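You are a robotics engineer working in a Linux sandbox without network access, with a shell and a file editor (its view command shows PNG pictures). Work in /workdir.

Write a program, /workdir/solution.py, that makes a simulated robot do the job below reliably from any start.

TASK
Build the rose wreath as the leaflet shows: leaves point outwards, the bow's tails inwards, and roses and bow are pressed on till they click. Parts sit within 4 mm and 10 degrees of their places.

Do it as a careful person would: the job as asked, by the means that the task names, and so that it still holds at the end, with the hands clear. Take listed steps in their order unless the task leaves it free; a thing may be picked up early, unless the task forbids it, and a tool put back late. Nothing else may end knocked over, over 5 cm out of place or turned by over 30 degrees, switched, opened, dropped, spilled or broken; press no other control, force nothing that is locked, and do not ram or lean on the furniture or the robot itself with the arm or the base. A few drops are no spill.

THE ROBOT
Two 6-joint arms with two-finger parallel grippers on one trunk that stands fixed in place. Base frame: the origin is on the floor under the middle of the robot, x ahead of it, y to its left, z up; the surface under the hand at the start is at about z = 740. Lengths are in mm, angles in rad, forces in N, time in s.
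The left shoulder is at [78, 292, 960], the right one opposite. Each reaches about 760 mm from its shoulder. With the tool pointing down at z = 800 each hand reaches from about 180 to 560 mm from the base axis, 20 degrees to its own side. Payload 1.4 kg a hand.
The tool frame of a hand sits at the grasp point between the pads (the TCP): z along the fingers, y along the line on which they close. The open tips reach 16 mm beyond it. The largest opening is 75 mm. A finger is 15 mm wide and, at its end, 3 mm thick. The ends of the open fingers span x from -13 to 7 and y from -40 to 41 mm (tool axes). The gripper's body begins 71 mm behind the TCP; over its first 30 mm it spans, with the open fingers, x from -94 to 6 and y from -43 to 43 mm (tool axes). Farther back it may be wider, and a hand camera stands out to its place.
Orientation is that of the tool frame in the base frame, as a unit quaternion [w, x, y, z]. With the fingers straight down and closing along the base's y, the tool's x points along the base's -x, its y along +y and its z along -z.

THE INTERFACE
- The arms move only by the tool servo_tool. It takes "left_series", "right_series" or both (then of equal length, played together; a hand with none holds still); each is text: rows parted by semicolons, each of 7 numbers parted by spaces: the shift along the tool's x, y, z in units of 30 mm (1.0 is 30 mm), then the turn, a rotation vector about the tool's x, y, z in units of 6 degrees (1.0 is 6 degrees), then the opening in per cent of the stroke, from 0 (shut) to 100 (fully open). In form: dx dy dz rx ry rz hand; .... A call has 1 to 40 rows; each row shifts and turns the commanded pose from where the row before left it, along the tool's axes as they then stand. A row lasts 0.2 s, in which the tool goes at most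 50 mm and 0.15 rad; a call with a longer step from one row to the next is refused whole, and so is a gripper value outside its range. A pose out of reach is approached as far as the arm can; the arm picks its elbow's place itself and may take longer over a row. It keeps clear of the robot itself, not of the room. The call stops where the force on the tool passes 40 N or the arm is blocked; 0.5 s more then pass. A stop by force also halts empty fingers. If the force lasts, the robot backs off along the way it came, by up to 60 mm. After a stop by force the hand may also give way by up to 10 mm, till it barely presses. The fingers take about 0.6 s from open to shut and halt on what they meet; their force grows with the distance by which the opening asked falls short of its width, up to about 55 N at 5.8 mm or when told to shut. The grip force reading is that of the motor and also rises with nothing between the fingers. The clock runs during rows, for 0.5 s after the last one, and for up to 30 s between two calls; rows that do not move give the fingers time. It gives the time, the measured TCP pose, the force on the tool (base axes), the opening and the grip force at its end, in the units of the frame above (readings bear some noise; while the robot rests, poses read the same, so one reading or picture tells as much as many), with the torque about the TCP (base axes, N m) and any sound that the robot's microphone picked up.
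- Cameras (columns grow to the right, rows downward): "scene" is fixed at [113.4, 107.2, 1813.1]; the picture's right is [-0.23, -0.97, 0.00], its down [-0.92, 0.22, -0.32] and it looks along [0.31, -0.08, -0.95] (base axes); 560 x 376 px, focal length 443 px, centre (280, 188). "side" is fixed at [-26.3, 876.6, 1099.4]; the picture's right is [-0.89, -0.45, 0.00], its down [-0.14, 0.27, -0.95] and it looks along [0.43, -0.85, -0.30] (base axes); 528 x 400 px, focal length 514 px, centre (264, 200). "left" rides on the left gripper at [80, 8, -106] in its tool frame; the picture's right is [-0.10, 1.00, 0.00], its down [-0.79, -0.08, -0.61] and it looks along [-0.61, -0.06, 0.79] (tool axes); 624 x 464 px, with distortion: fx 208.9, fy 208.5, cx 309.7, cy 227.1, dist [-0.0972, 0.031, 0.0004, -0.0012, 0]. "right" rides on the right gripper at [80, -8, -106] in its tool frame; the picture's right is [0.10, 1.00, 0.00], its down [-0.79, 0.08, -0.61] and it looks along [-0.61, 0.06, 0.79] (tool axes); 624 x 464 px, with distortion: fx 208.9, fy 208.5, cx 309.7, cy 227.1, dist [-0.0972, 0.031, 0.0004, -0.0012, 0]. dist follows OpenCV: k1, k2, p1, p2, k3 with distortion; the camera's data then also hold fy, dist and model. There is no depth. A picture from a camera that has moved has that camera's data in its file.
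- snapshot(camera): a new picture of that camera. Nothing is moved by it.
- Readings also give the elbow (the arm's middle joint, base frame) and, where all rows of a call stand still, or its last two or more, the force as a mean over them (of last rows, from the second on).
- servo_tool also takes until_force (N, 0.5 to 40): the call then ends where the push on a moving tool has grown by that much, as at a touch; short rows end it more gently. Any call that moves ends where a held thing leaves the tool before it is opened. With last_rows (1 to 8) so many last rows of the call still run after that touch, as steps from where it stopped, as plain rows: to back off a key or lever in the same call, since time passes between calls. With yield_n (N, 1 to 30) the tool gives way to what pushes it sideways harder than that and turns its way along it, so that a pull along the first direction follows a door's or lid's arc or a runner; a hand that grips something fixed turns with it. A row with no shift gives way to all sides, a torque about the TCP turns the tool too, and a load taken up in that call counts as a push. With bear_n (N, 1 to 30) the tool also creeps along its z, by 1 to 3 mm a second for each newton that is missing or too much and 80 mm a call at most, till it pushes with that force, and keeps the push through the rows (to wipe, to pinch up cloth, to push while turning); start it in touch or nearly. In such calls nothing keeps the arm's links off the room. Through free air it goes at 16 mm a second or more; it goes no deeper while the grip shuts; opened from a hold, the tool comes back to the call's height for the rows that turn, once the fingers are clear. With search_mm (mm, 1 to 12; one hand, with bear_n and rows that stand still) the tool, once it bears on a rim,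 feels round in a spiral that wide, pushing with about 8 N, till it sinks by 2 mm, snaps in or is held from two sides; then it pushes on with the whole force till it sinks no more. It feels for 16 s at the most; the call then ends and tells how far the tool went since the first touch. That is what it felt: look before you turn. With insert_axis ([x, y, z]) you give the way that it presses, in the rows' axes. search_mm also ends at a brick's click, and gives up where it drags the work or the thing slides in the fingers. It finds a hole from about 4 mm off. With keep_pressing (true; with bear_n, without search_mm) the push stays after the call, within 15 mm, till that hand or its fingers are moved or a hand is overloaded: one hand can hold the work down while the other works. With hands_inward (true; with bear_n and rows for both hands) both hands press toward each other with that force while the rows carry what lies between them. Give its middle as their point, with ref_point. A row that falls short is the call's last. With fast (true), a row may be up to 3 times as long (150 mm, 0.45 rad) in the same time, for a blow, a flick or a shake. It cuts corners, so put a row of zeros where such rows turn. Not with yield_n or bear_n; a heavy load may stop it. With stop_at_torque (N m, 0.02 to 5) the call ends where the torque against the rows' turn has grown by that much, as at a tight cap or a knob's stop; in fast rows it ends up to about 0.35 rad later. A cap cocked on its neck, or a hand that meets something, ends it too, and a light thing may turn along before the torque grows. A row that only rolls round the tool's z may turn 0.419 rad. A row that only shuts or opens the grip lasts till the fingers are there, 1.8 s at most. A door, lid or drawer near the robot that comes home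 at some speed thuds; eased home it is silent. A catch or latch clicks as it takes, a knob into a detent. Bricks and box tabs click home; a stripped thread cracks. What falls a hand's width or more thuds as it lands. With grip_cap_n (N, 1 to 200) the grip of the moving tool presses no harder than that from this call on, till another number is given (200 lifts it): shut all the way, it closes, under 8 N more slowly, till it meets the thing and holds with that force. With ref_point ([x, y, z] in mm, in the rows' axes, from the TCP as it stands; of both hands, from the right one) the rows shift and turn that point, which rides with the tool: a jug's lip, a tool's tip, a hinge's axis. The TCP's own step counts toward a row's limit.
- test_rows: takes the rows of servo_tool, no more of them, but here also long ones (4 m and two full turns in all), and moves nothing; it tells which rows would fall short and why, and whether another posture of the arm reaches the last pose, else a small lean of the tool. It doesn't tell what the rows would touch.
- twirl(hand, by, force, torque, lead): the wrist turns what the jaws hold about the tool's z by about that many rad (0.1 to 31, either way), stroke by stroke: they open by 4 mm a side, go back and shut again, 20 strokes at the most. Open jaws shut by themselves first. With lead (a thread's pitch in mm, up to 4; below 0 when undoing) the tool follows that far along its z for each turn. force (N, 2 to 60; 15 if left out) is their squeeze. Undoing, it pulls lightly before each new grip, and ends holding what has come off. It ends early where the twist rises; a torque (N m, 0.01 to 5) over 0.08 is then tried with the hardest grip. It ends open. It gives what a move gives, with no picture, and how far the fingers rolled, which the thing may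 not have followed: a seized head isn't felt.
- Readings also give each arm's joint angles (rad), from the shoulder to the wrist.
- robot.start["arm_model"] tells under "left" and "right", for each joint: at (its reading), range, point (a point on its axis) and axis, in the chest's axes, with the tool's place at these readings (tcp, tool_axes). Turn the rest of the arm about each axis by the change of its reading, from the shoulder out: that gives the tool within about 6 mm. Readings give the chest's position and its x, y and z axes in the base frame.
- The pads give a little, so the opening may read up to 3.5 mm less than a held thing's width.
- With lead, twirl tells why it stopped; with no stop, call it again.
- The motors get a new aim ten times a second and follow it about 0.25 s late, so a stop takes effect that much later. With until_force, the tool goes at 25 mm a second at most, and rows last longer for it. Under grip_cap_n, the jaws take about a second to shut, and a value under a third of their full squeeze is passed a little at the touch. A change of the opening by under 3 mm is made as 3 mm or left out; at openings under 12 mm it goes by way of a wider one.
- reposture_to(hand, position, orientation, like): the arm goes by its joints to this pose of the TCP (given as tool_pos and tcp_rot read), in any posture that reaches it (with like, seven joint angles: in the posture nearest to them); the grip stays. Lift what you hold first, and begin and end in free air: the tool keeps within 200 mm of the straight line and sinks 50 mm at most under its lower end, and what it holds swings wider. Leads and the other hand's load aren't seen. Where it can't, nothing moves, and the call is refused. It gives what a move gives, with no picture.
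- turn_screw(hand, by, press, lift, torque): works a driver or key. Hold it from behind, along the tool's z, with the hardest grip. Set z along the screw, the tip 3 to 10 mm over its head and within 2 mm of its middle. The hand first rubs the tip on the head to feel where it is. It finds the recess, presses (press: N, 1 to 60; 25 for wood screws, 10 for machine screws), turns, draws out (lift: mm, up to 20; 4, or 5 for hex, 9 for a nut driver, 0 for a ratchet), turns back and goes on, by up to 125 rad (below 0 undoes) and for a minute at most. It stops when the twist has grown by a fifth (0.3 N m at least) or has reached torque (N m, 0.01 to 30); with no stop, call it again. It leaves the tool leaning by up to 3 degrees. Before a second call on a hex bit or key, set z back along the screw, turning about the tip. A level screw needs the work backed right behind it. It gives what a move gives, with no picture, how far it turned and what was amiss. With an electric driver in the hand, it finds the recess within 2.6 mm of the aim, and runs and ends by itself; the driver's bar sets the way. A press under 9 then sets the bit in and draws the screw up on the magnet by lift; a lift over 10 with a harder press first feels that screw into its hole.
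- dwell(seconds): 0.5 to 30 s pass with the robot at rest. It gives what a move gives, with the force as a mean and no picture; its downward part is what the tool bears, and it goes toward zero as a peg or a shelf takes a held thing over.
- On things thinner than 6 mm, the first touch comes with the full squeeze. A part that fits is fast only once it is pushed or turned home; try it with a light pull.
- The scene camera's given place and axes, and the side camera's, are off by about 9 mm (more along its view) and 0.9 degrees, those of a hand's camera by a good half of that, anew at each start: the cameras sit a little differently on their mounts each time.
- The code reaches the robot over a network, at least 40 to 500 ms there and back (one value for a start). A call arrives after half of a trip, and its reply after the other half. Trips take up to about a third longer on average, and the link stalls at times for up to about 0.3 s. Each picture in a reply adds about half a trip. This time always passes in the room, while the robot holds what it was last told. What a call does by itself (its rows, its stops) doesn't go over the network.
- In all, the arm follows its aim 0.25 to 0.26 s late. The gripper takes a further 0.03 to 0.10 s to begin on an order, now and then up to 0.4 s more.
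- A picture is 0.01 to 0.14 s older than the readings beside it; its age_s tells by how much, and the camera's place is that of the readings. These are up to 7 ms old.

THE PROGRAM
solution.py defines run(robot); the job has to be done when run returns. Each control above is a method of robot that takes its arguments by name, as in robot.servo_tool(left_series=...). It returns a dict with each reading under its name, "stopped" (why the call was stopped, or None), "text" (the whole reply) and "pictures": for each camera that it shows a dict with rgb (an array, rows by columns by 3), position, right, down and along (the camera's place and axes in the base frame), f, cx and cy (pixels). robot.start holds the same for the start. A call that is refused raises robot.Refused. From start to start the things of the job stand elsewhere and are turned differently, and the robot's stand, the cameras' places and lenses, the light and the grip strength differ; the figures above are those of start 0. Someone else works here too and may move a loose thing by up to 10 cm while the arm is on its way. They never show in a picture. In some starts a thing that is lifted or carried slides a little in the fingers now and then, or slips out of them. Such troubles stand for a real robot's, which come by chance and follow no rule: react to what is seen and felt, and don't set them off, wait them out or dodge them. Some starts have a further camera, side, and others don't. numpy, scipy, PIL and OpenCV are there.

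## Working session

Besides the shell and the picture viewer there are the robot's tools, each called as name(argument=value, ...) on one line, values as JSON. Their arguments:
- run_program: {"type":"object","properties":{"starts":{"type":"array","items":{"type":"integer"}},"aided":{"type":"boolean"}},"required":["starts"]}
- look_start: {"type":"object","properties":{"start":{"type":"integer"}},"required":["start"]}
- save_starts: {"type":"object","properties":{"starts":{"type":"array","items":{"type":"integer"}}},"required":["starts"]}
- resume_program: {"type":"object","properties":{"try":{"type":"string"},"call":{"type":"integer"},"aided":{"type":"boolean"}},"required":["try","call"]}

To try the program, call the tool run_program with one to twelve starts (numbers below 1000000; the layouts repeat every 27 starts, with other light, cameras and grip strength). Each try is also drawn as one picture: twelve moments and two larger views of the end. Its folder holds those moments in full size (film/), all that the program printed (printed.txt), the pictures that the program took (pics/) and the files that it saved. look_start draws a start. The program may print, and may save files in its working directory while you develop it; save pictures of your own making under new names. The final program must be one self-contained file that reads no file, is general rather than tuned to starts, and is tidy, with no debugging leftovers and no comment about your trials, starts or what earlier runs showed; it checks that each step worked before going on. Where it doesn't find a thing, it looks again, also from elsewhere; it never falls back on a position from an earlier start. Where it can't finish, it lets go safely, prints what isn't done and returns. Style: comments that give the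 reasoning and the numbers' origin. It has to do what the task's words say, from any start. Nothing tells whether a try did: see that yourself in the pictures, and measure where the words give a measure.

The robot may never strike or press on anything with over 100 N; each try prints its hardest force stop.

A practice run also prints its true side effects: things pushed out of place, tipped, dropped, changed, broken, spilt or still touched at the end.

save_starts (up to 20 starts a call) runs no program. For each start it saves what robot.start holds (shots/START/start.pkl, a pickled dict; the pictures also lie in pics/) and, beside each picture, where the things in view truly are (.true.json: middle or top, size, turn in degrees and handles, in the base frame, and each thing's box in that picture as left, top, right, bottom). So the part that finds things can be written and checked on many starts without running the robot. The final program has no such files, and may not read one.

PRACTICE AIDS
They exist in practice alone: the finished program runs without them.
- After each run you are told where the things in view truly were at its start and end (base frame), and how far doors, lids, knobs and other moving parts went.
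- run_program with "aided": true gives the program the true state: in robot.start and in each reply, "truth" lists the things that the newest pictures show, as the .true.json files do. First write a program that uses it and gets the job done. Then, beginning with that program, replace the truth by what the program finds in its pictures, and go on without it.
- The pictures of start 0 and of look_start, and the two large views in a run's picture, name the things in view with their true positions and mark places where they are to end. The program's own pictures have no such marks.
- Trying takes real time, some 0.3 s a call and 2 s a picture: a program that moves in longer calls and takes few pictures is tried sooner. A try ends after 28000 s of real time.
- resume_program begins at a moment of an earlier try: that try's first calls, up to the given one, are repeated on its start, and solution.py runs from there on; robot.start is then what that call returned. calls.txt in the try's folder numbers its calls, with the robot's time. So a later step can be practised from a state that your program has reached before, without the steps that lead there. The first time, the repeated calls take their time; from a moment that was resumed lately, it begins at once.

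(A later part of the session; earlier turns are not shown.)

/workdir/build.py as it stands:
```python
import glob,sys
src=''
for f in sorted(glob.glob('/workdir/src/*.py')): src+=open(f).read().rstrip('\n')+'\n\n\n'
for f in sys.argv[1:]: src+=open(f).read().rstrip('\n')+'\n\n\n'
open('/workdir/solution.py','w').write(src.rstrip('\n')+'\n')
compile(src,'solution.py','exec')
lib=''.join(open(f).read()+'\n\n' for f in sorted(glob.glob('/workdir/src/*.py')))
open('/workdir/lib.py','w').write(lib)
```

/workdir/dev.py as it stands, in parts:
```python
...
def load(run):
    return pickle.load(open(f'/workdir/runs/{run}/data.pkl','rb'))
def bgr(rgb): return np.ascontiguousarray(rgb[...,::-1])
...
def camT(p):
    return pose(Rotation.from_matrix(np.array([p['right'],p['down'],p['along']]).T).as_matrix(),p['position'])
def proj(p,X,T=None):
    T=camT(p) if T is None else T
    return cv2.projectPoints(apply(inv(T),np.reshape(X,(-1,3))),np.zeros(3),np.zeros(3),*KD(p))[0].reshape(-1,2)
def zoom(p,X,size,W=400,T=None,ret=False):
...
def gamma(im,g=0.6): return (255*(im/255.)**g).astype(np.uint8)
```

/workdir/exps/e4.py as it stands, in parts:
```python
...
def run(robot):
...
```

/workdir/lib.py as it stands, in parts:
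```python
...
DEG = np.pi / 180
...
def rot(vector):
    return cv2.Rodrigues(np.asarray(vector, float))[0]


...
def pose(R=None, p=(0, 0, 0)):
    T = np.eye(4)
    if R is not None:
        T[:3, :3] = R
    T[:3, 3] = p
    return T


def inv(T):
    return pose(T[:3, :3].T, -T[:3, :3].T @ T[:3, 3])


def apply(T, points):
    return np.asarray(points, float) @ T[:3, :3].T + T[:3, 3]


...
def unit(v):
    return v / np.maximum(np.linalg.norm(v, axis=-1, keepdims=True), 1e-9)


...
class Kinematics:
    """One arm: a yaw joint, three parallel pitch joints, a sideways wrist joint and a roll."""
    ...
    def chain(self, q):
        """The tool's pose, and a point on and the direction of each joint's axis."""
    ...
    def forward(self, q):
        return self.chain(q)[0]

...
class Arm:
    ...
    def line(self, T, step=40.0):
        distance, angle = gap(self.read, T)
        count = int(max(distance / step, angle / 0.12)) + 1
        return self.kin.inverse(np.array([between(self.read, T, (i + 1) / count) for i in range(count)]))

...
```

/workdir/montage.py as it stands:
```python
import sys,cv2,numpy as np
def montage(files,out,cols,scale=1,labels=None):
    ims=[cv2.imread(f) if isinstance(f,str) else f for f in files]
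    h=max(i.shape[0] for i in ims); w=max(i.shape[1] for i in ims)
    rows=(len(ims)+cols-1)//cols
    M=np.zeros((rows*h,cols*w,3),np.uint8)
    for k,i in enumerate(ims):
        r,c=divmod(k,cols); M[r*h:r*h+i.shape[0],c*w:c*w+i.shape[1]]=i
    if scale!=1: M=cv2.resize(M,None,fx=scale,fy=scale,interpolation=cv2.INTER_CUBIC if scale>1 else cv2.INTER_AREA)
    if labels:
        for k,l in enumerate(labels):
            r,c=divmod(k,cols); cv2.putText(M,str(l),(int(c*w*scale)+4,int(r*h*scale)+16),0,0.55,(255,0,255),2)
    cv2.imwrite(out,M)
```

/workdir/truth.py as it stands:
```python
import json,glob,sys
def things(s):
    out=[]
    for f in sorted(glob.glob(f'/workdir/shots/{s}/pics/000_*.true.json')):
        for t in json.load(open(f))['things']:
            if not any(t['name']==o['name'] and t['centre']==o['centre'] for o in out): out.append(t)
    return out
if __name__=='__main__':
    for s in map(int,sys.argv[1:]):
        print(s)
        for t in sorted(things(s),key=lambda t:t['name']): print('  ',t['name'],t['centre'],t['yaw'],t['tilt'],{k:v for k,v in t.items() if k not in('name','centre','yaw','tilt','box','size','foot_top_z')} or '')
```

View /workdir/tmp/a.png

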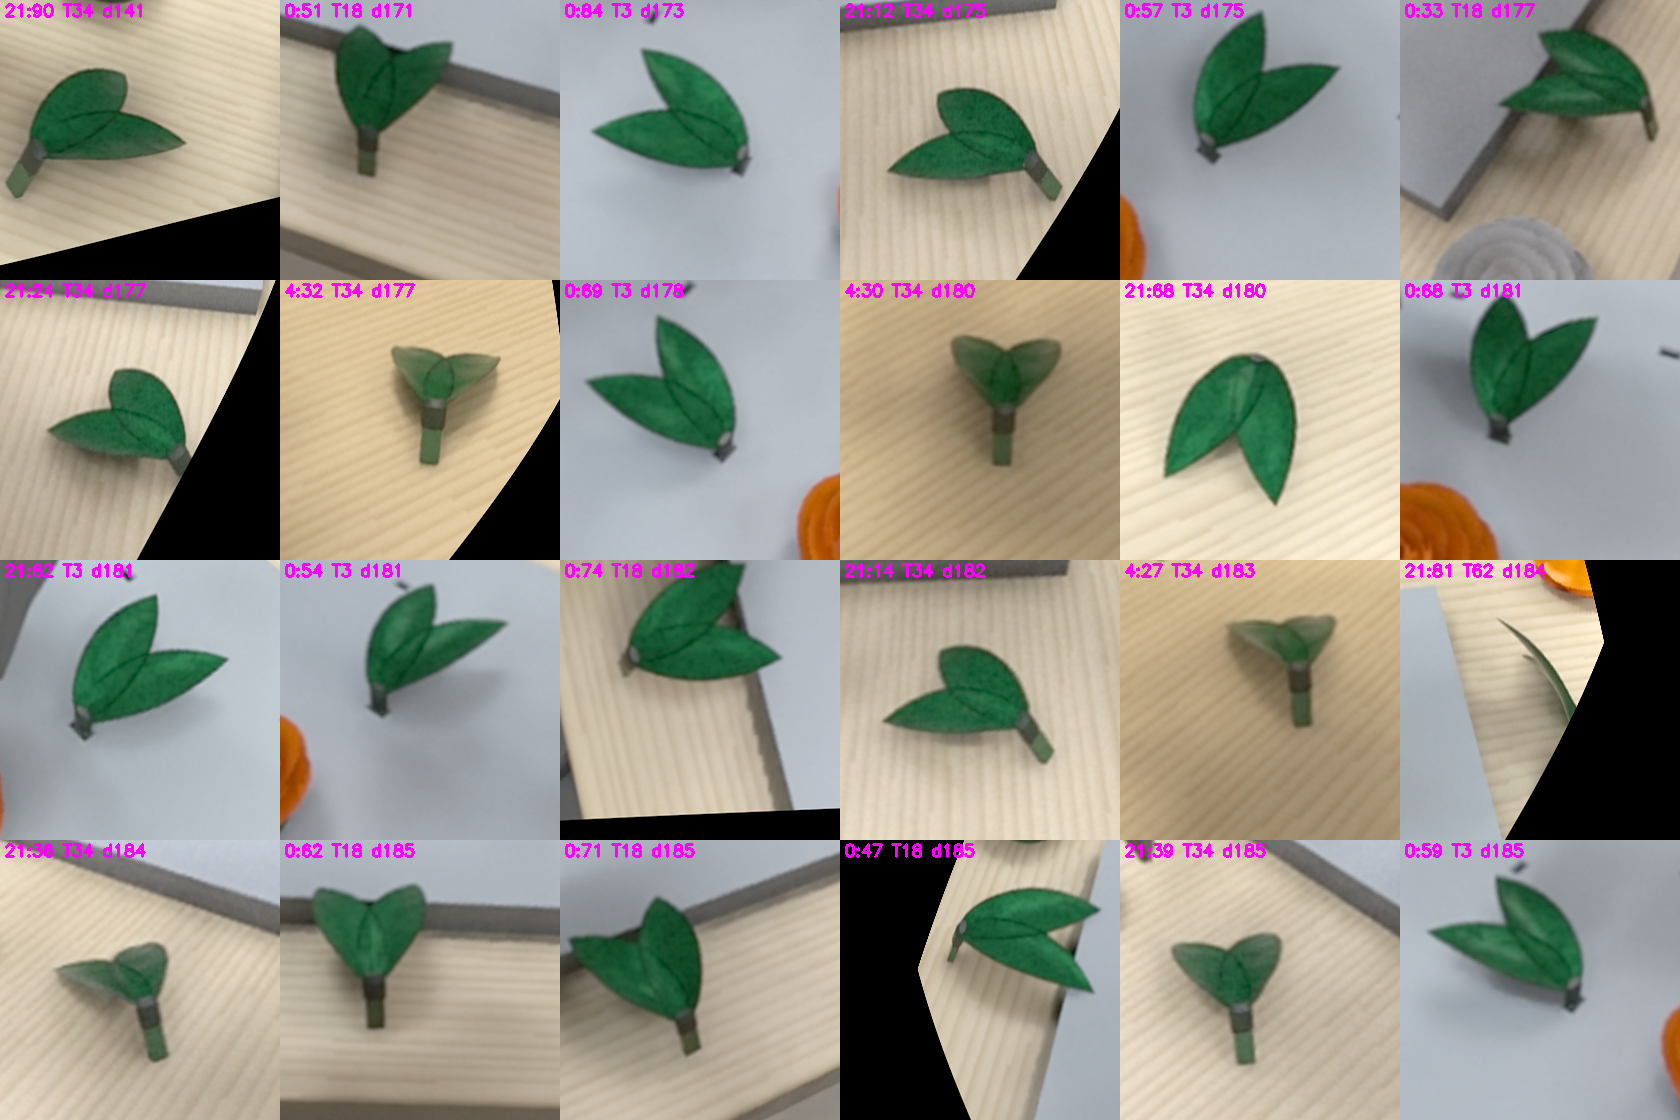

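View /workdir/tmp/b.png

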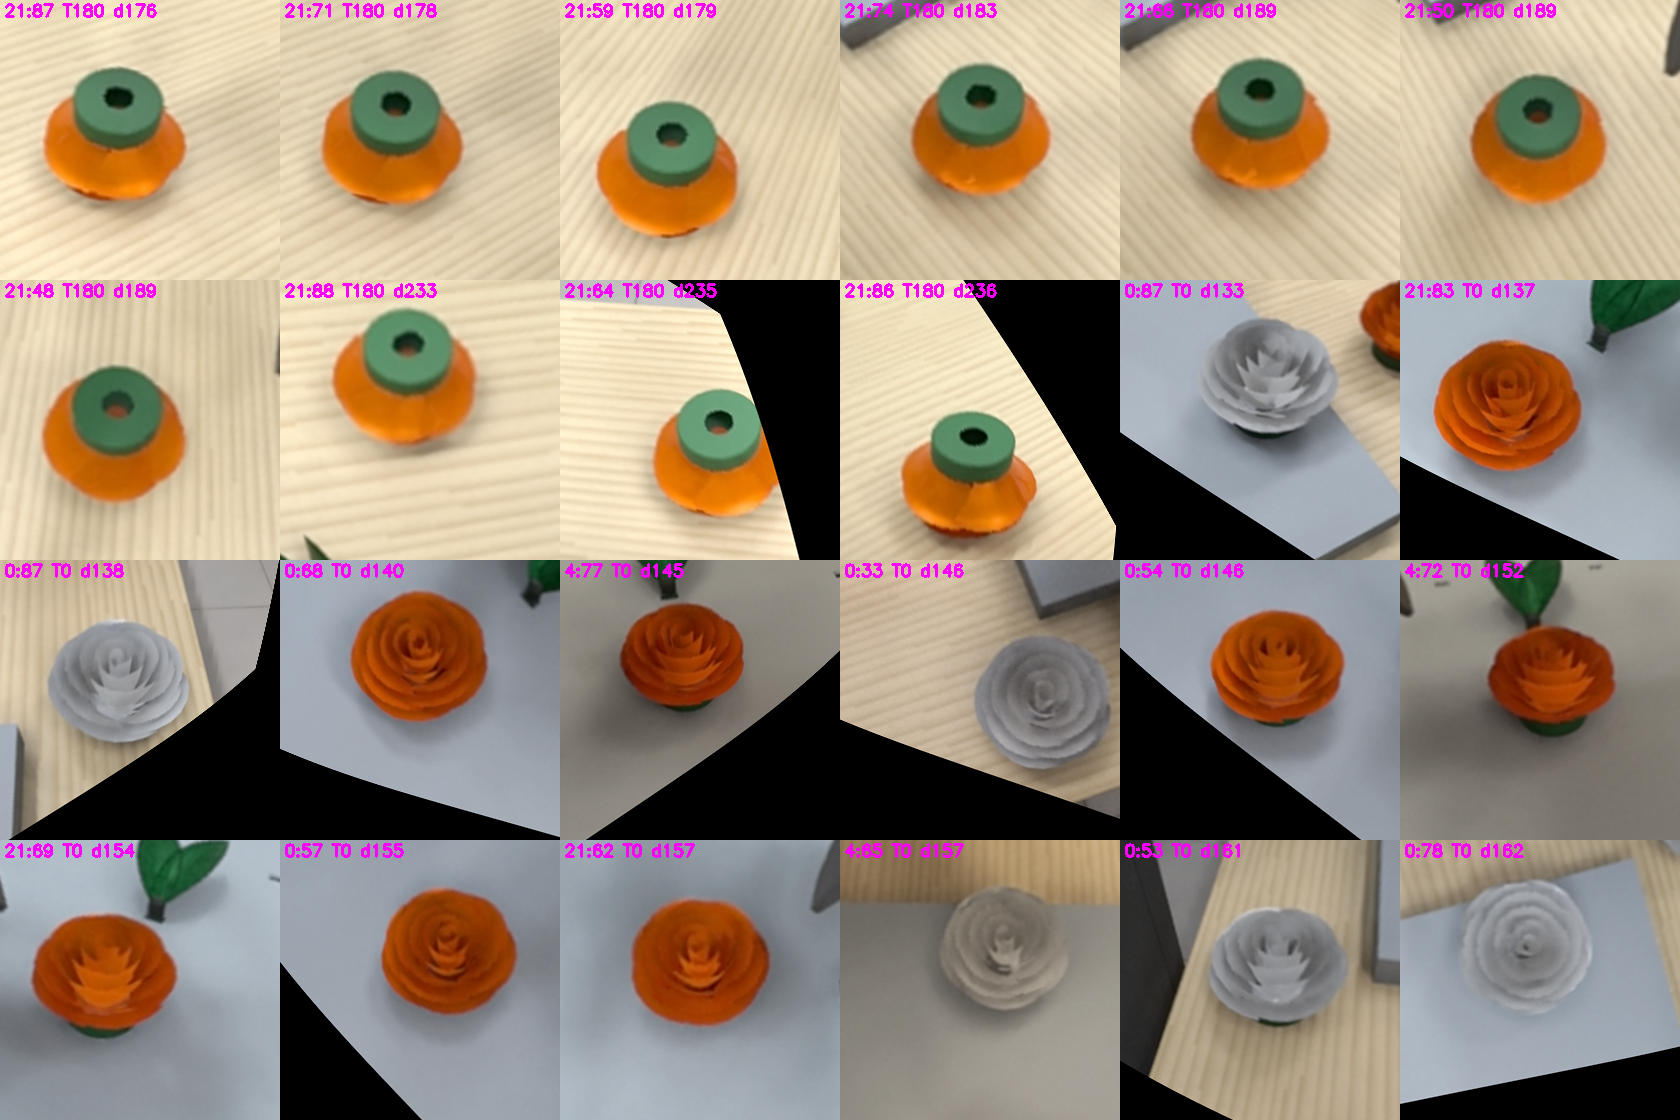

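View /workdir/tmp/c.png

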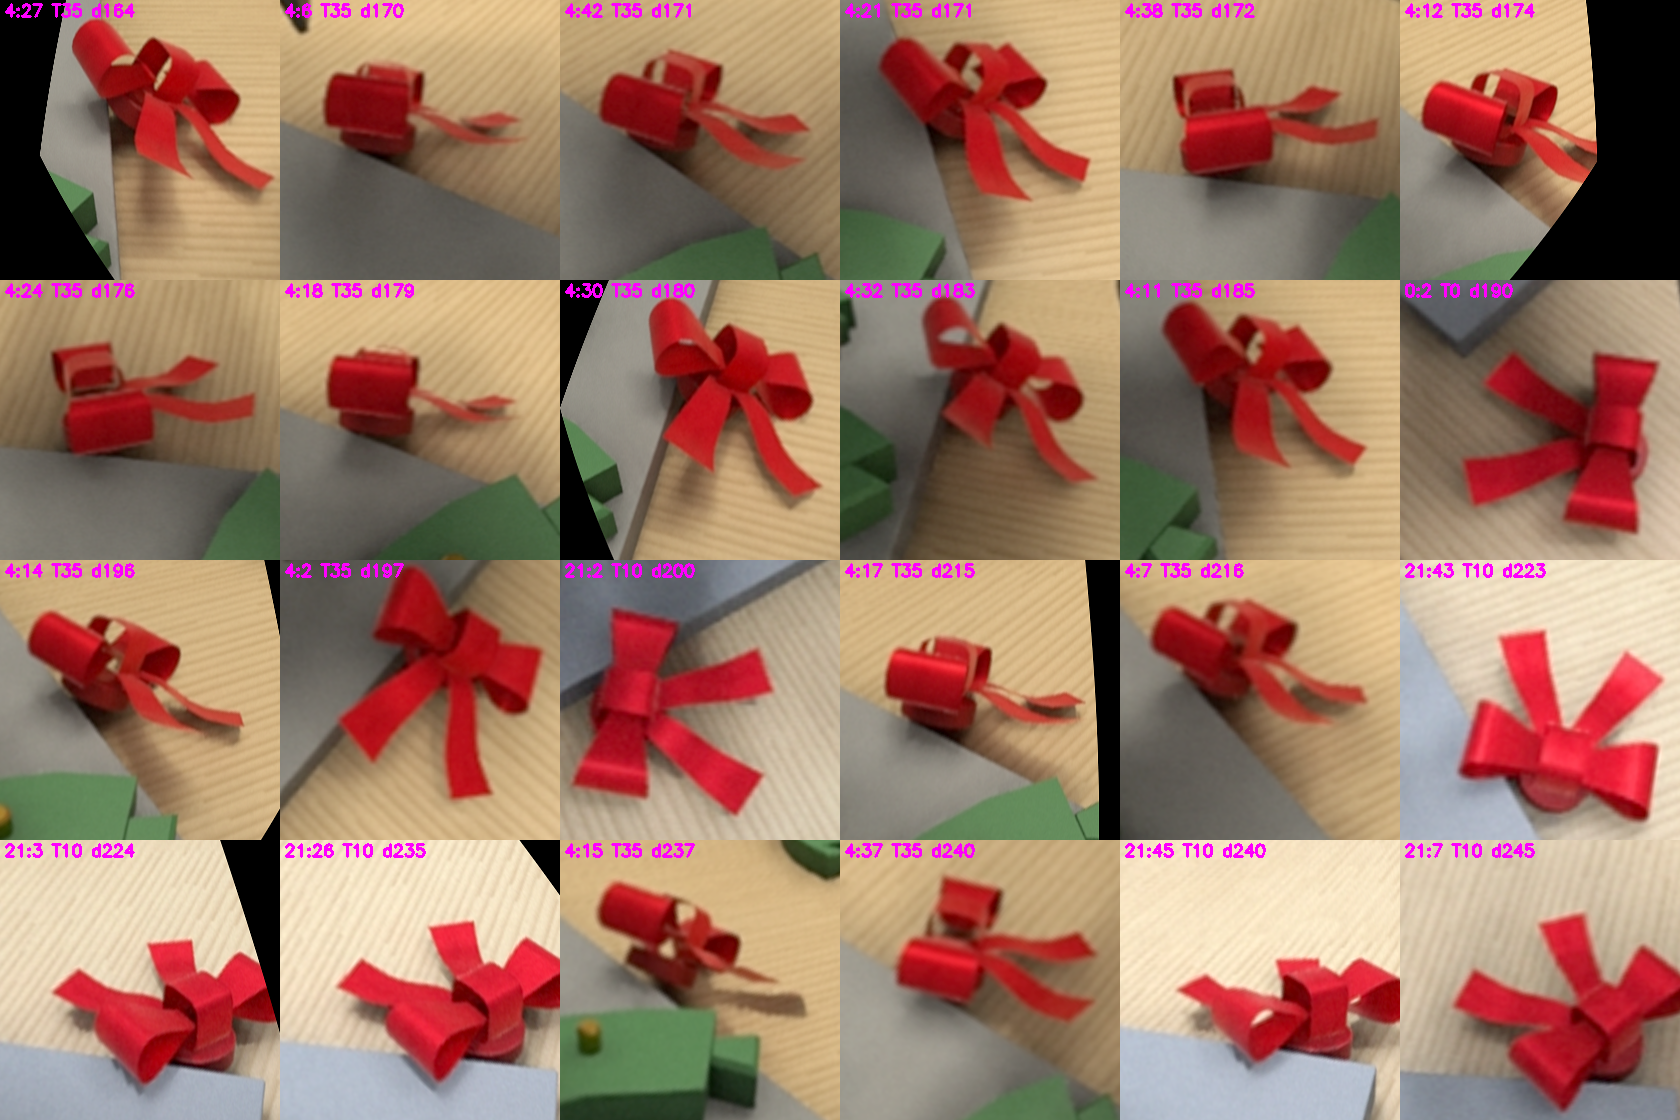

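```bash
cd /workdir; python3 - <<'E'
from dev import *
items=[]
for run in('007_start0','007_start4','007_start21'):
    m,ch,L=load(run)
    for i,l in enumerate(L[1:],1):
        for t in l['truth']:
            p=l['pic']; d=np.linalg.norm(np.array(t['centre'])-p['position']); u=proj(p,t['centre'])[0]
            if 120<u[0]<500 and 70<u[1]<200: items.append((d,t['name'],t['tilt'],run,i,p,t['centre']))
items.sort(key=lambda x:x[0])
S=[x for x in items if 'plain' in x[1]][:4]+[x for x in items if 'loop' in x[1]][:2]
montage([gamma(zoom(x[5],x[6],170,560),0.8) for x in S],f'tmp/a.png',3,labels=['%s:%d T%d d%d'%(x[3][9:],x[4],x[2],x[0]) for x in S])
E
```

```text
(no output)
```

View /workdir/tmp/a.png

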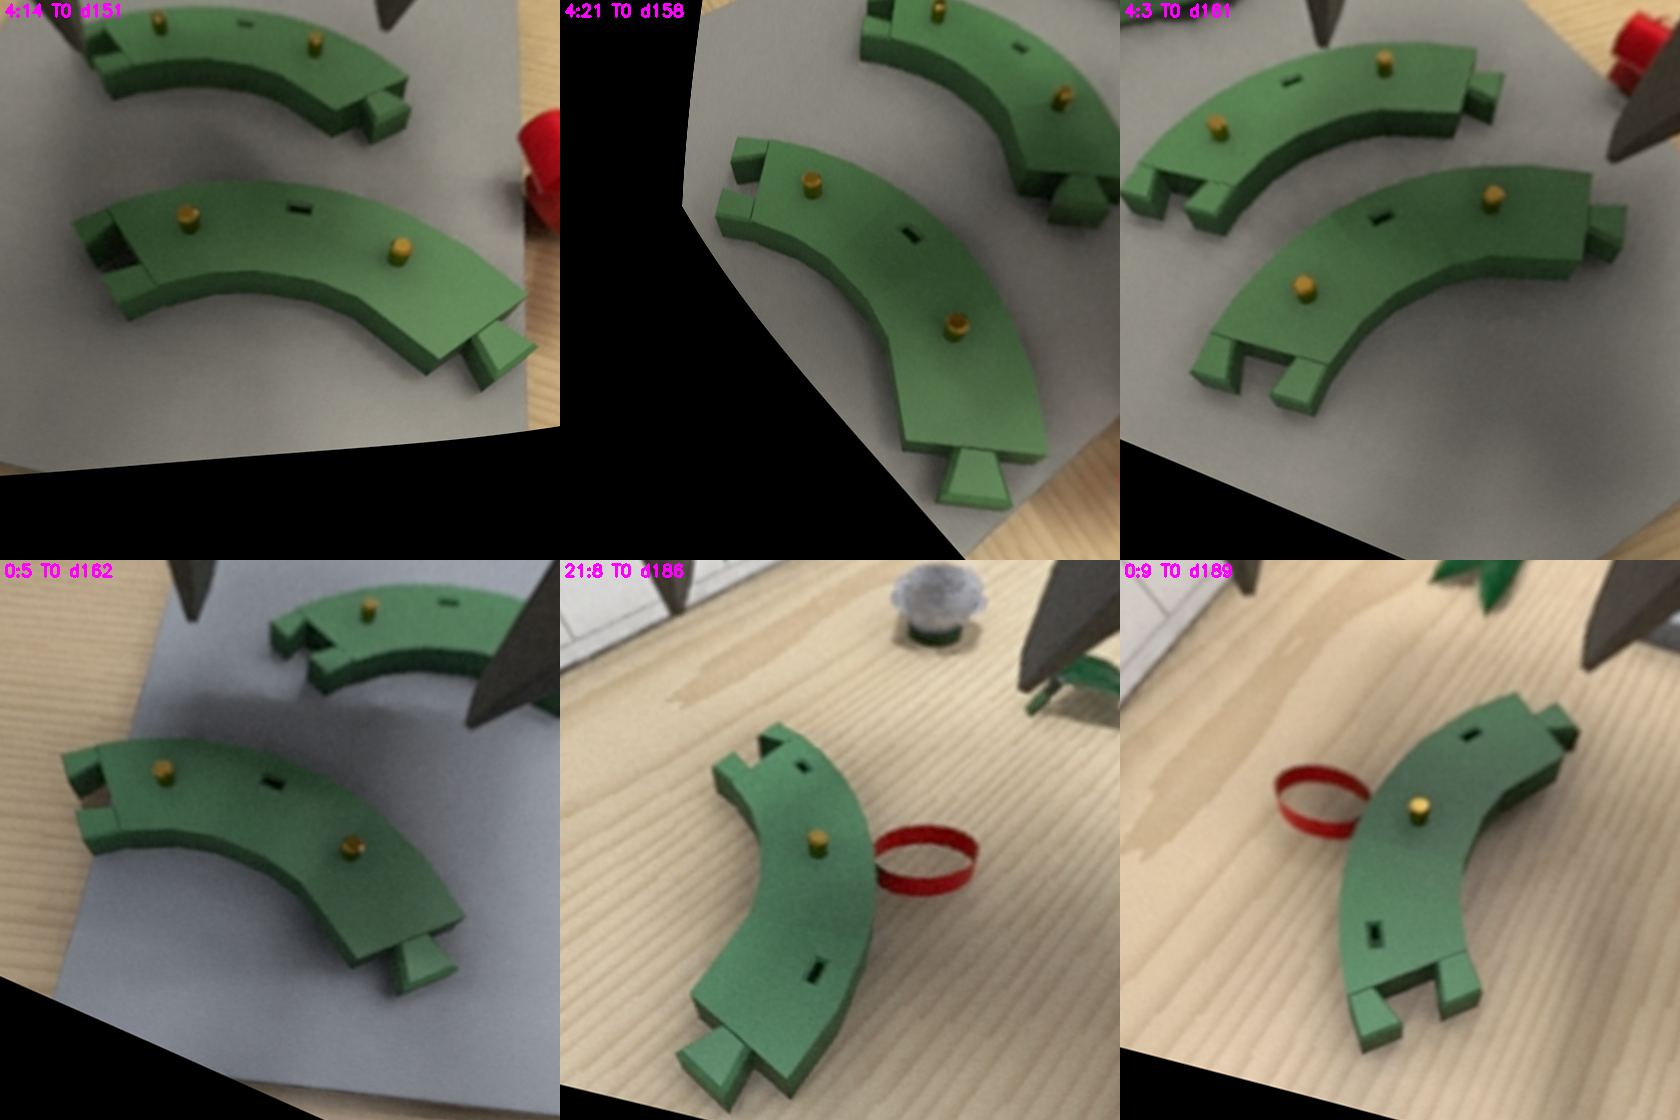

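```bash
cd /workdir
cat > cal1.py <<'E'
from dev import *
from scipy.optimize import least_squares
def chroma(rgb):
    l=np.log(cv2.GaussianBlur(rgb.astype(np.float32),(0,0),0.7)+6); return l[...,0]-l[...,1],l[...,2]-l[...,1]
def blobs(m):
    n,lab,st,c=cv2.connectedComponentsWithStats(m.astype(np.uint8))
    return [c[i] for i in range(1,n) if st[i,4]>25 and st[i,0]>2 and st[i,1]>2 and st[i,0]+st[i,2]<622]
def grav(k,q):
    T,P,A=k.chain(q)
    ms=[(1,(P[1]+P[2])/2,1.2),(2,(P[2]+P[3])/2,1.0),(3,P[3],0.4),(4,P[4],0.4),(5,apply(T,[-35,0,-100]),0.7)]
    return np.array([sum(A[j]@np.cross((c-P[j])/1000,[0,0,-9.81*m]) for i,c,m in ms if i>=j) for j in range(6)])
def true_cam(k,l,x):
    mount=inv(l['read'])@camT(l['pic'])
    return k.forward(l['q']+x[:6]+np.r_[0,x[12:16],0]*l['g'])@l['mount']@pose(rot(x[6:9]),x[9:12]*100)
if __name__=='__main__':
  out={}
  for run in('007_start0','007_start4','007_start21'):
    m,ch,L=load(run)
    for side in('left','right'):
        k=Kinematics(m[side],np.array(ch)); S=[l for l in L if l['cam']==side]
        M=np.array([inv(l['read'])@camT(l['pic']) for l in S]); Mm=pose(Rotation.from_matrix(M[:,:3,:3]).mean().as_matrix(),M[:,:3,3].mean(0))
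        for l in S:
            l['g']=grav(k,l['q']); l['mount']=inv(l['read'])@camT(l['pic'])
            a,b=chroma(l['pic']['rgb'])
            l['B']={'rose':blobs((a>0.6)&(b<-0.9)),'bow':blobs((a>1)&(b>-0.3)),'leaf':blobs((a<-0.7)&(b<-0.1)&(l['pic']['rgb'][...,1]<90)),'arc':blobs((a<-0.25)&(a>-0.7)&(b<-0.2))}
        x=np.zeros(16)
        for gate in(30,20,10,6):
            obs=[]
            for l in S:
                T=true_cam(k,l,x);P=[];U=[]
                for t in l['truth']:
                    key=[n for n in l['B'] if n in t['name'].split()[-1] or n in t['name'].split()[0]][0]
                    c=np.array(t['centre'])+[0,0,{'rose':5 if t['tilt']<90 else -5,'leaf':10,'bow':3,'arc':-2}[key]]
                    if not l['B'][key] or 'loop' in t['name'] or apply(inv(T),c)[2]<60: continue
                    u=proj(l['pic'],c,T)[0]; d=np.linalg.norm(np.array(l['B'][key])-u,axis=1)
                    if d.min()<gate and u[1]<200: P.append(c);U.append(l['B'][key][d.argmin()])
                if P: obs.append((l,np.array(P),np.array(U)))
            f=lambda x:np.concatenate([(proj(l['pic'],P,true_cam(k,l,x))-U).ravel() for l,P,U in obs]+[x/np.r_[[.05]*6,[.01]*3,[.04]*3,[.01]*4]])
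            r=least_squares(f,x,loss='cauchy',f_scale=2,max_nfev=8); x=r.x
        print(run,side,len(r.fun)//2,np.median(abs(r.fun)).round(2),'dq deg',x[:6]/DEG,'mount',x[6:9]/DEG,x[9:12]*100,'flex',x[12:]*1000, M[:,:3,3].mean(0),M[:,:3,3].std(0))
        out[run,side]=x
  pickle.dump(out,open('tmp/cal1.pkl','wb'))
E
time python3 cal1.py
```

```text
007_start0 left 46 1.09 dq deg [-1.34  1.1  -3.32  1.1   0.95 -1.93] mount [ 0.37 -1.34 -0.41] [ 0.42  7.9  -1.56] flex [  0.27   6.88  27.51 -65.63] [  79.33    7.97 -106.89] [0.39 0.32 0.19]
007_start0 right 65 0.92 dq deg [-1.27  3.57 -2.28  4.28 -1.71 -1.97] mount [ 1.64 -0.28 -0.53] [ 3.63 -0.06  1.28] flex [ -2.09  -6.27  21.48 -69.64] [  79.54   -7.74 -106.11] [0.2  0.18 0.2 ]
007_start4 left 53 1.34 dq deg [ 1.11 -6.21  4.39 -1.99  1.2   1.81] mount [ 2.91 -0.34 -0.69] [ 8.55  1.81 18.06] flex [ 3.85  0.61 33.39 -2.7 ] [  79.31    7.99 -106.77] [0.27 0.23 0.25]
007_start4 right 99 1.09 dq deg [ 0.06  2.4  -1.44  1.74  1.25  5.08] mount [ 0.21 -0.09  0.05] [  0.73   5.04 -11.27] flex [-1.69 -1.36  0.88 -6.35] [  79.51   -7.78 -106.19] [0.16 0.2  0.16]
007_start21 left 65 0.89 dq deg [ 0.23 -5.55  2.17 -2.55 -0.63  1.  ] mount [-0.72 -0.24 -0.4 ] [ 2.29 -3.2   0.25] flex [  5.61   4.44 -28.11   5.42] [  79.22    7.61 -106.94] [0.31 0.34 0.21]
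007_start21 right 80 1.09 dq deg [ 0.53  3.5  -3.27  4.03  4.12 -0.71] mount [ 1.08  0.06 -0.11] [ 2.53 -0.68 14.07] flex [ -3.57  -1.95  32.97 -24.43] [  79.57   -7.8  -106.13] [0.25 0.2  0.16]
real	0m42.602s
user	0m42.486s
sys	0m0.751s
```

```bash
cd /workdir; python3 - <<'E'
from dev import *
from truth import things
# top views of table from scene cameras + chroma stats
ims=[]
for run in('007_start0','007_start4','007_start21'):
    m,ch,L=load(run); p=L[0]['pic']
    xs,ys=np.meshgrid(np.arange(800,150,-1.),np.arange(650,-650,-1.),indexing='ij')
    u=proj(p,np.c_[xs.ravel(),ys.ravel(),np.full(xs.size,754)]).reshape(*xs.shape,2).astype(np.float32)
    im=cv2.remap(bgr(p['rgb']),u[...,0],u[...,1],cv2.INTER_CUBIC)
    for x in range(200,800,100): cv2.line(im,(0,800-x),(1300,800-x),(255,0,0),1)
    for y in range(-600,700,100): cv2.line(im,(650-y,0),(650-y,650),(255,0,0) if y else (0,0,255),1)
    ims.append(im)
montage(ims[::2],'tmp/a.png',1)
E
```

```text
(no output)
```

View /workdir/tmp/a.png

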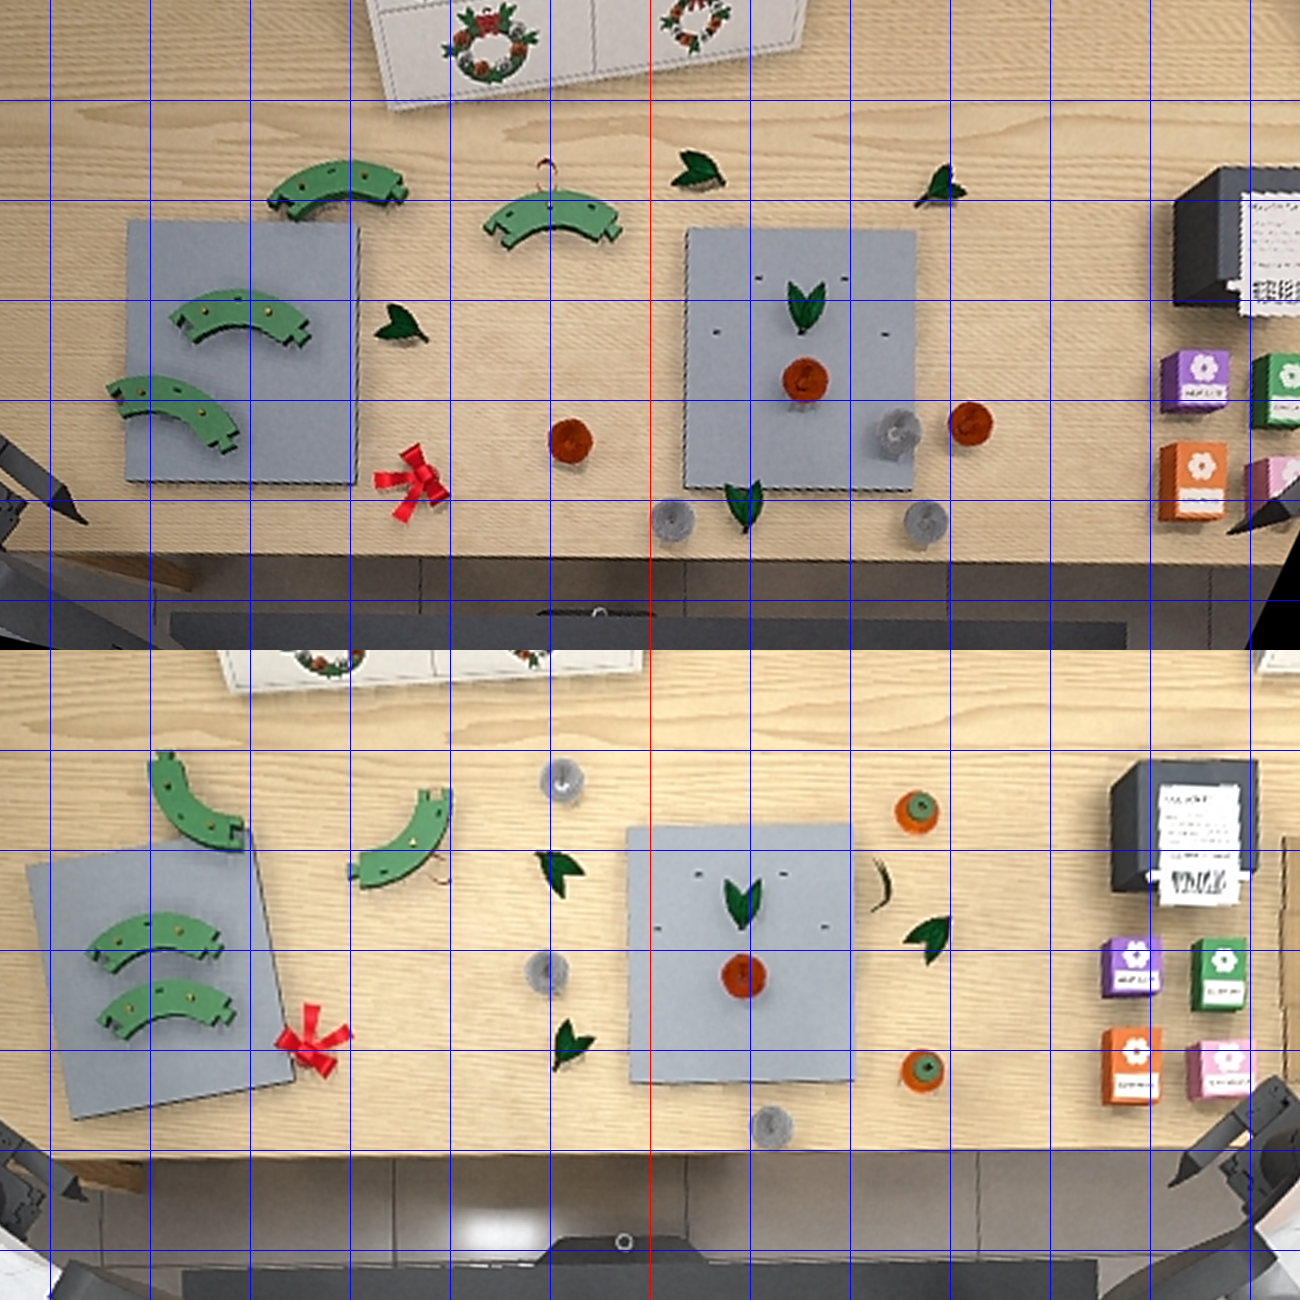

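```bash
cd /workdir; cat > src/c_vision.py <<'E'
# ---------------------------------------------------------------- pictures

def ramp(x, zero, one):
    return np.clip((x - zero) / (one - zero), 0, 1)


class View:
    """One picture, the pose of its camera, and how much each pixel looks like each material."""

    def __init__(self, picture, T=None, wood=(0.19, -0.33)):
        self.rgb = picture["rgb"].astype(np.float32)
        self.size = np.array(self.rgb.shape[1::-1])
        self.focal = np.array([picture["f"], picture.get("fy", picture["f"])])
        self.centre = np.array([picture["cx"], picture["cy"]])
        self.dist = np.array(picture.get("dist", [0] * 5), float)
        axes = np.array([picture["right"], picture["down"], picture["along"]]).T
        self.given = pose(Rotation.from_matrix(axes).as_matrix(), picture["position"])
        self.T = self.given if T is None else T
        self.hidden = np.zeros(self.rgb.shape[:2], np.float32)
        # Log colour ratios do not change with brightness; the bare table top sets their zero, which removes the cast.
        log = np.log(cv2.GaussianBlur(self.rgb, (0, 0), 0.6) + 5)
        red, blue, self.light = log[..., 0] - log[..., 1], log[..., 2] - log[..., 1], log[..., 1]
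        table = (red > 0.04) & (red < 0.4) & (red - blue > 0.3) & (blue > -0.75) & (self.light > 4.2)
        self.wood = (np.median(red[table]), np.median(blue[table])) if table.mean() > 0.03 else wood
        self.red, self.blue = red - self.wood[0], blue - self.wood[1]
        self.maps = {}

    def material(self, name):
        if name not in self.maps:
            red, blue = self.red, self.blue
            if name == "green":
                like = ramp(red + 0.45 * np.clip(blue, 0, 1), -0.12, -0.36)
            elif name == "orange":
                like = ramp(red, 0.15, 0.45) * ramp(blue, -0.1, -0.5)
            elif name == "red":
                like = ramp(red, 0.3, 0.7) * ramp(blue, -0.1, 0.15)
            elif name == "grey":
                like = ramp(blue, 0.12, 0.26) * ramp(np.abs(red + 0.2), 0.3, 0.17) * ramp(self.light, 3.3, 3.9)
            elif name == "brass":
                like = ramp(red, -0.45, -0.1) * ramp(blue, -0.25, -0.6)
            else:
                like = ramp(self.light - cv2.blur(self.light, (15, 15)), -0.15, -0.6)
            self.maps[name] = like.astype(np.float32)
        return self.maps[name]

    def pixels(self, local):
        """Pixels of points given in the camera's own frame."""
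        xy = local[..., :2] / np.maximum(local[..., 2:], 1.0)
        x, y = xy[..., 0], xy[..., 1]
        r2 = np.minimum(x * x + y * y, 6.0)
        k1, k2, p1, p2, _ = self.dist
        bent = xy * (1 + r2 * (k1 + k2 * r2))[..., None]
        bent += np.stack([2 * p1 * x * y + p2 * (r2 + 2 * x * x), p1 * (r2 + 2 * y * y) + 2 * p2 * x * y], -1)
        return bent * self.focal + self.centre

    def project(self, points):
        return self.pixels((np.asarray(points, float) - self.T[:3, 3]) @ self.T[:3, :3])

    def rays(self, pixels):
        K = np.array([[self.focal[0], 0, self.centre[0]], [0, self.focal[1], self.centre[1]], [0, 0, 1]])
        xy = cv2.undistortPointsIter(np.reshape(pixels, (-1, 1, 2)).astype(float), K, self.dist, None, None,
                                     (cv2.TERM_CRITERIA_COUNT, 20, 0))[:, 0]
        return unit(np.c_[xy, np.ones(len(xy))] @ self.T[:3, :3].T)

    def on_plane(self, pixels, height):
        rays = self.rays(pixels)
        return self.T[:3, 3] + rays * ((height - self.T[2, 3]) / np.minimum(rays[:, 2:], -1e-3))

    def inside(self, pixels, border=2):
        return ((pixels > border) & (pixels < self.size - 1 - border)).all(-1)


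def sample(image, pixels):
    pixels = np.asarray(pixels, np.float32)
    flat = pixels if pixels.ndim == 3 else pixels[:, None]
    values = cv2.remap(image, flat, None, cv2.INTER_LINEAR, borderMode=cv2.BORDER_REPLICATE)
    return values if pixels.ndim == 3 else values[:, 0]


class Shape:
    """A rigid thing as triangle meshes, each of one material, from which its outline in any view follows."""

    def __init__(self, pieces, spacing=2.0):
        self.materials = sorted({material for material, _, _ in pieces})
        offsets = np.cumsum([0] + [len(points) for _, points, _ in pieces])
        self.vertices = np.vstack([points for _, points, _ in pieces]).astype(float)
        self.faces = np.vstack([np.array(faces) + offset for (_, _, faces), offset in zip(pieces, offsets)])
        self.face_material = np.concatenate([[self.materials.index(m)] * len(faces) for m, _, faces in pieces])
        corners = self.vertices[self.faces]
        self.middles = corners.mean(1)
        self.normals = unit(np.cross(corners[:, 1] - corners[:, 0], corners[:, 2] - corners[:, 0]))
        sides = {}
        for face, triangle in enumerate(self.faces):
            for a, b in zip(triangle, np.roll(triangle, 1)):
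                sides.setdefault((min(a, b), max(a, b)), []).append(face)
        marks = []  # points along every edge that can be an outline: an open border or a fold
        for (a, b), faces in sides.items():
            if len(faces) == 1 or self.normals[faces[0]] @ self.normals[faces[1]] < 0.9999:
                count = max(1, round(np.linalg.norm(self.vertices[a] - self.vertices[b]) / spacing))
                marks += [(a, b, (i + 0.5) / count, faces[0], faces[-1]) for i in range(count)]
        a, b, share, first, second = (np.array(column) for column in zip(*marks))
        along = self.vertices[b] - self.vertices[a]
        self.marks, self.mark_faces = self.vertices[a] + along * share[:, None], np.c_[first, second]
        self.tangents = unit(along)
        self.lengths = np.linalg.norm(along, axis=1) / np.maximum(1, np.round(np.linalg.norm(along, axis=1) / spacing))
        self.middle = (self.vertices.min(0) + self.vertices.max(0)) / 2

    def draw(self, view, T, image, corner=(0, 0), scale=1.0, value=None):
        """Paint the shape, far faces first; a pixel gets its material's number, counted from 1."""
        local = apply(inv(view.T) @ T, self.vertices)
        pixels = np.clip((view.pixels(local) - corner) * scale * 16, -1e5, 1e5).round().astype(np.int32)[self.faces]
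        depth = np.linalg.norm(local, axis=1)[self.faces].mean(1)
        order = np.argsort(-depth)
        for face in order[(local[:, 2] > 5)[self.faces[order]].all(1)]:
            cv2.fillConvexPoly(image, pixels[face], value or int(self.face_material[face]) + 1, cv2.LINE_8, 4)
        return image

    def outline(self, view, T):
        """Visible outline marks: their numbers, pixels, outward normals and materials."""
        to_camera = inv(view.T) @ T
        eye = inv(to_camera)[:3, 3]
        facing = (((eye - self.middles) * self.normals).sum(1) > 0)[self.mark_faces]
        chosen = np.flatnonzero((facing[:, 0] != facing[:, 1]) | (self.mark_faces[:, 0] == self.mark_faces[:, 1]))
        local = apply(to_camera, self.marks[chosen])
        pixels = view.pixels(local)
        seen = view.inside(pixels) & (local[:, 2] > 15)
        chosen, local, pixels = chosen[seen], local[seen], pixels[seen]
        if not len(chosen):
            return chosen, pixels, pixels, chosen
        faces = self.mark_faces[chosen, 0]
        tangents = self.tangents[chosen]
        along = unit(view.pixels(local + 0.1 * tangents @ to_camera[:3, :3].T) - pixels)
        normals = along[:, ::-1] * [1, -1]
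        inward = unit(self.middles[faces] - self.marks[chosen]) @ to_camera[:3, :3].T
        normals *= -np.sign(((view.pixels(local + 0.1 * inward) - pixels) * normals).sum(1))[:, None]
        corner, scale = pixels.min(0) - 4, 3.0
        image = self.draw(view, T, np.zeros(((pixels.max(0) + 4 - corner) * scale).astype(int)[::-1], np.uint8), corner, scale)
        inner, outer = (image[tuple(((pixels + step * normals - corner) * scale).round().astype(int).T[::-1])] for step in (-0.4, 1.0))
        materials = self.face_material[faces]
        seen = (inner == materials + 1) & (outer != inner)
        return chosen[seen], pixels[seen], normals[seen], materials[seen]


def find_edges(view, like, pixels, normals, reach):
    """Along each normal, the offset in pixels at which the material ends, and how clearly it does."""
    steps = np.arange(-reach - 3, reach + 3.01, 0.5)
    lines = pixels[:, None] + steps[:, None] * normals[:, None]
    total = np.cumsum(np.pad(sample(like, lines), ((0, 0), (1, 0))), 1)
    inner, outer = (total[:, 6:-7] - total[:, :-13]) / 6, (total[:, 13:] - total[:, 7:-6]) / 6
    drop = inner - outer
    best = np.argmax(drop * np.exp(-0.5 * (steps[6:-6] / reach) ** 2), 1)
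    rows = np.arange(len(best))
    offset, clear = steps[6:-6][best], drop[rows, best]
    # The exact edge is where the colours just inside and just outside are mixed half and half.
    across = np.arange(-2.5, 2.51, 0.5)
    for _ in range(2):
        colours = sample(view.rgb, pixels[:, None] + (offset[:, None] + across)[..., None] * normals[:, None])
        inside, outside = colours[:, :3].mean(1), colours[:, -3:].mean(1)
        contrast = ((inside - outside) ** 2).sum(1)
        mix = ((colours - outside[:, None]) * (inside - outside)[:, None]).sum(2) / np.maximum(contrast, 1)[:, None]
        offset = offset + np.clip(np.clip(mix[:, 2:-2], -0.1, 1.1).sum(1) * 0.5 - 1.75, -1, 1)
    found = pixels + offset[:, None] * normals
    free = view.inside(found, 3) & (sample(view.hidden, found) < 0.01) & (sample(view.hidden, pixels) < 0.01)
    return offset, ramp(clear, 0.2, 0.55) * ramp(np.sqrt(contrast), 6, 25) * free, free


def match(view, shape, T, reach):
    """Compare a shape's outline with a picture.

    Gives for each mark its place, the gradient (pixels per mm) of its move along the normal, the offset to the
    edge found, that edge's clearness, the mark's length in pixels and whether nothing hides it."""
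    chosen, pixels, normals, materials = shape.outline(view, T)
    offsets, clear, free = np.zeros(len(chosen)), np.zeros(len(chosen)), np.zeros(len(chosen), bool)
    for number in np.unique(materials):
        own = materials == number
        offsets[own], clear[own], free[own] = find_edges(view, view.material(shape.materials[number]), pixels[own], normals[own], reach)
    points = apply(T, shape.marks[chosen])
    moves = (view.project(points + 0.05 * np.eye(3)[:, None]) - pixels) / 0.05
    lengths = np.linalg.norm(np.einsum("kni,nk->ni", moves, shape.tangents[chosen] @ T[:3, :3].T), axis=1) * shape.lengths[chosen]
    return points, (moves * normals).sum(2).T, offsets, clear, lengths, free
E
cat > shapes0.py <<'E'
from dev import *
from scipy.spatial import ConvexHull
def hull(material,points):
    points=np.array(points,float); h=ConvexHull(points); F=h.simplices.copy()
    flip=(np.cross(points[F[:,1]]-points[F[:,0]],points[F[:,2]]-points[F[:,0]])*h.equations[:,:3]).sum(1)<0
    F[flip]=F[flip][:,::-1]
    return material,points,F
def box(material,lo,hi): return hull(material,[[x,y,z] for x in(lo[0],hi[0]) for y in(lo[1],hi[1]) for z in(lo[2],hi[2])])
def board(w=260,h=230): 
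    return Shape([('grey',np.array([[-w/2,-h/2,0],[w/2,-h/2,0],[w/2,h/2,0],[-w/2,h/2,0]]),[[0,1,2],[0,2,3]])],6)
def show(view,items,scale=2,reach=0,flip=True):
    im=cv2.resize(bgr(view.rgb.astype(np.uint8)),None,fx=scale,fy=scale,interpolation=cv2.INTER_CUBIC)
    im[cv2.resize(view.hidden,None,fx=scale,fy=scale)>0.5]//=2
    for sh,T in items:
        c,px,n,m=sh.outline(view,T)
        for p in px: cv2.circle(im,tuple((((p+.5)*scale-.5)*16).astype(int)),12,(255,0,255),-1,cv2.LINE_AA,4)
    return im[::-1,::-1] if flip else im
E
python3 build.py; python3 - <<'E'
from shapes0 import *
ims=[]
for run,i in(('007_start0',5),('007_start4',65),('007_start21',70)):
    m,ch,L=load(run); v=View(L[i]['pic']); print(v.wood)
    ims.append(bgr(L[i]['pic']['rgb'])[::-1,::-1])
    ims.append((255*np.dstack([v.material('grey'),v.material('green'),v.material('red')+0.6*v.material('orange')]).clip(0,1)).astype(np.uint8)[::-1,::-1])
    ims.append((255*np.dstack([v.material('dark'),v.material('brass'),v.material('brass')])).astype(np.uint8)[::-1,::-1])
montage(ims,'tmp/a.png',3,0.8)
E
```

```text
(np.float32(0.13734913), np.float32(-0.22187185))
(np.float32(0.1998868), np.float32(-0.37556243))
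(np.float32(0.09241176), np.float32(-0.22564363))
```

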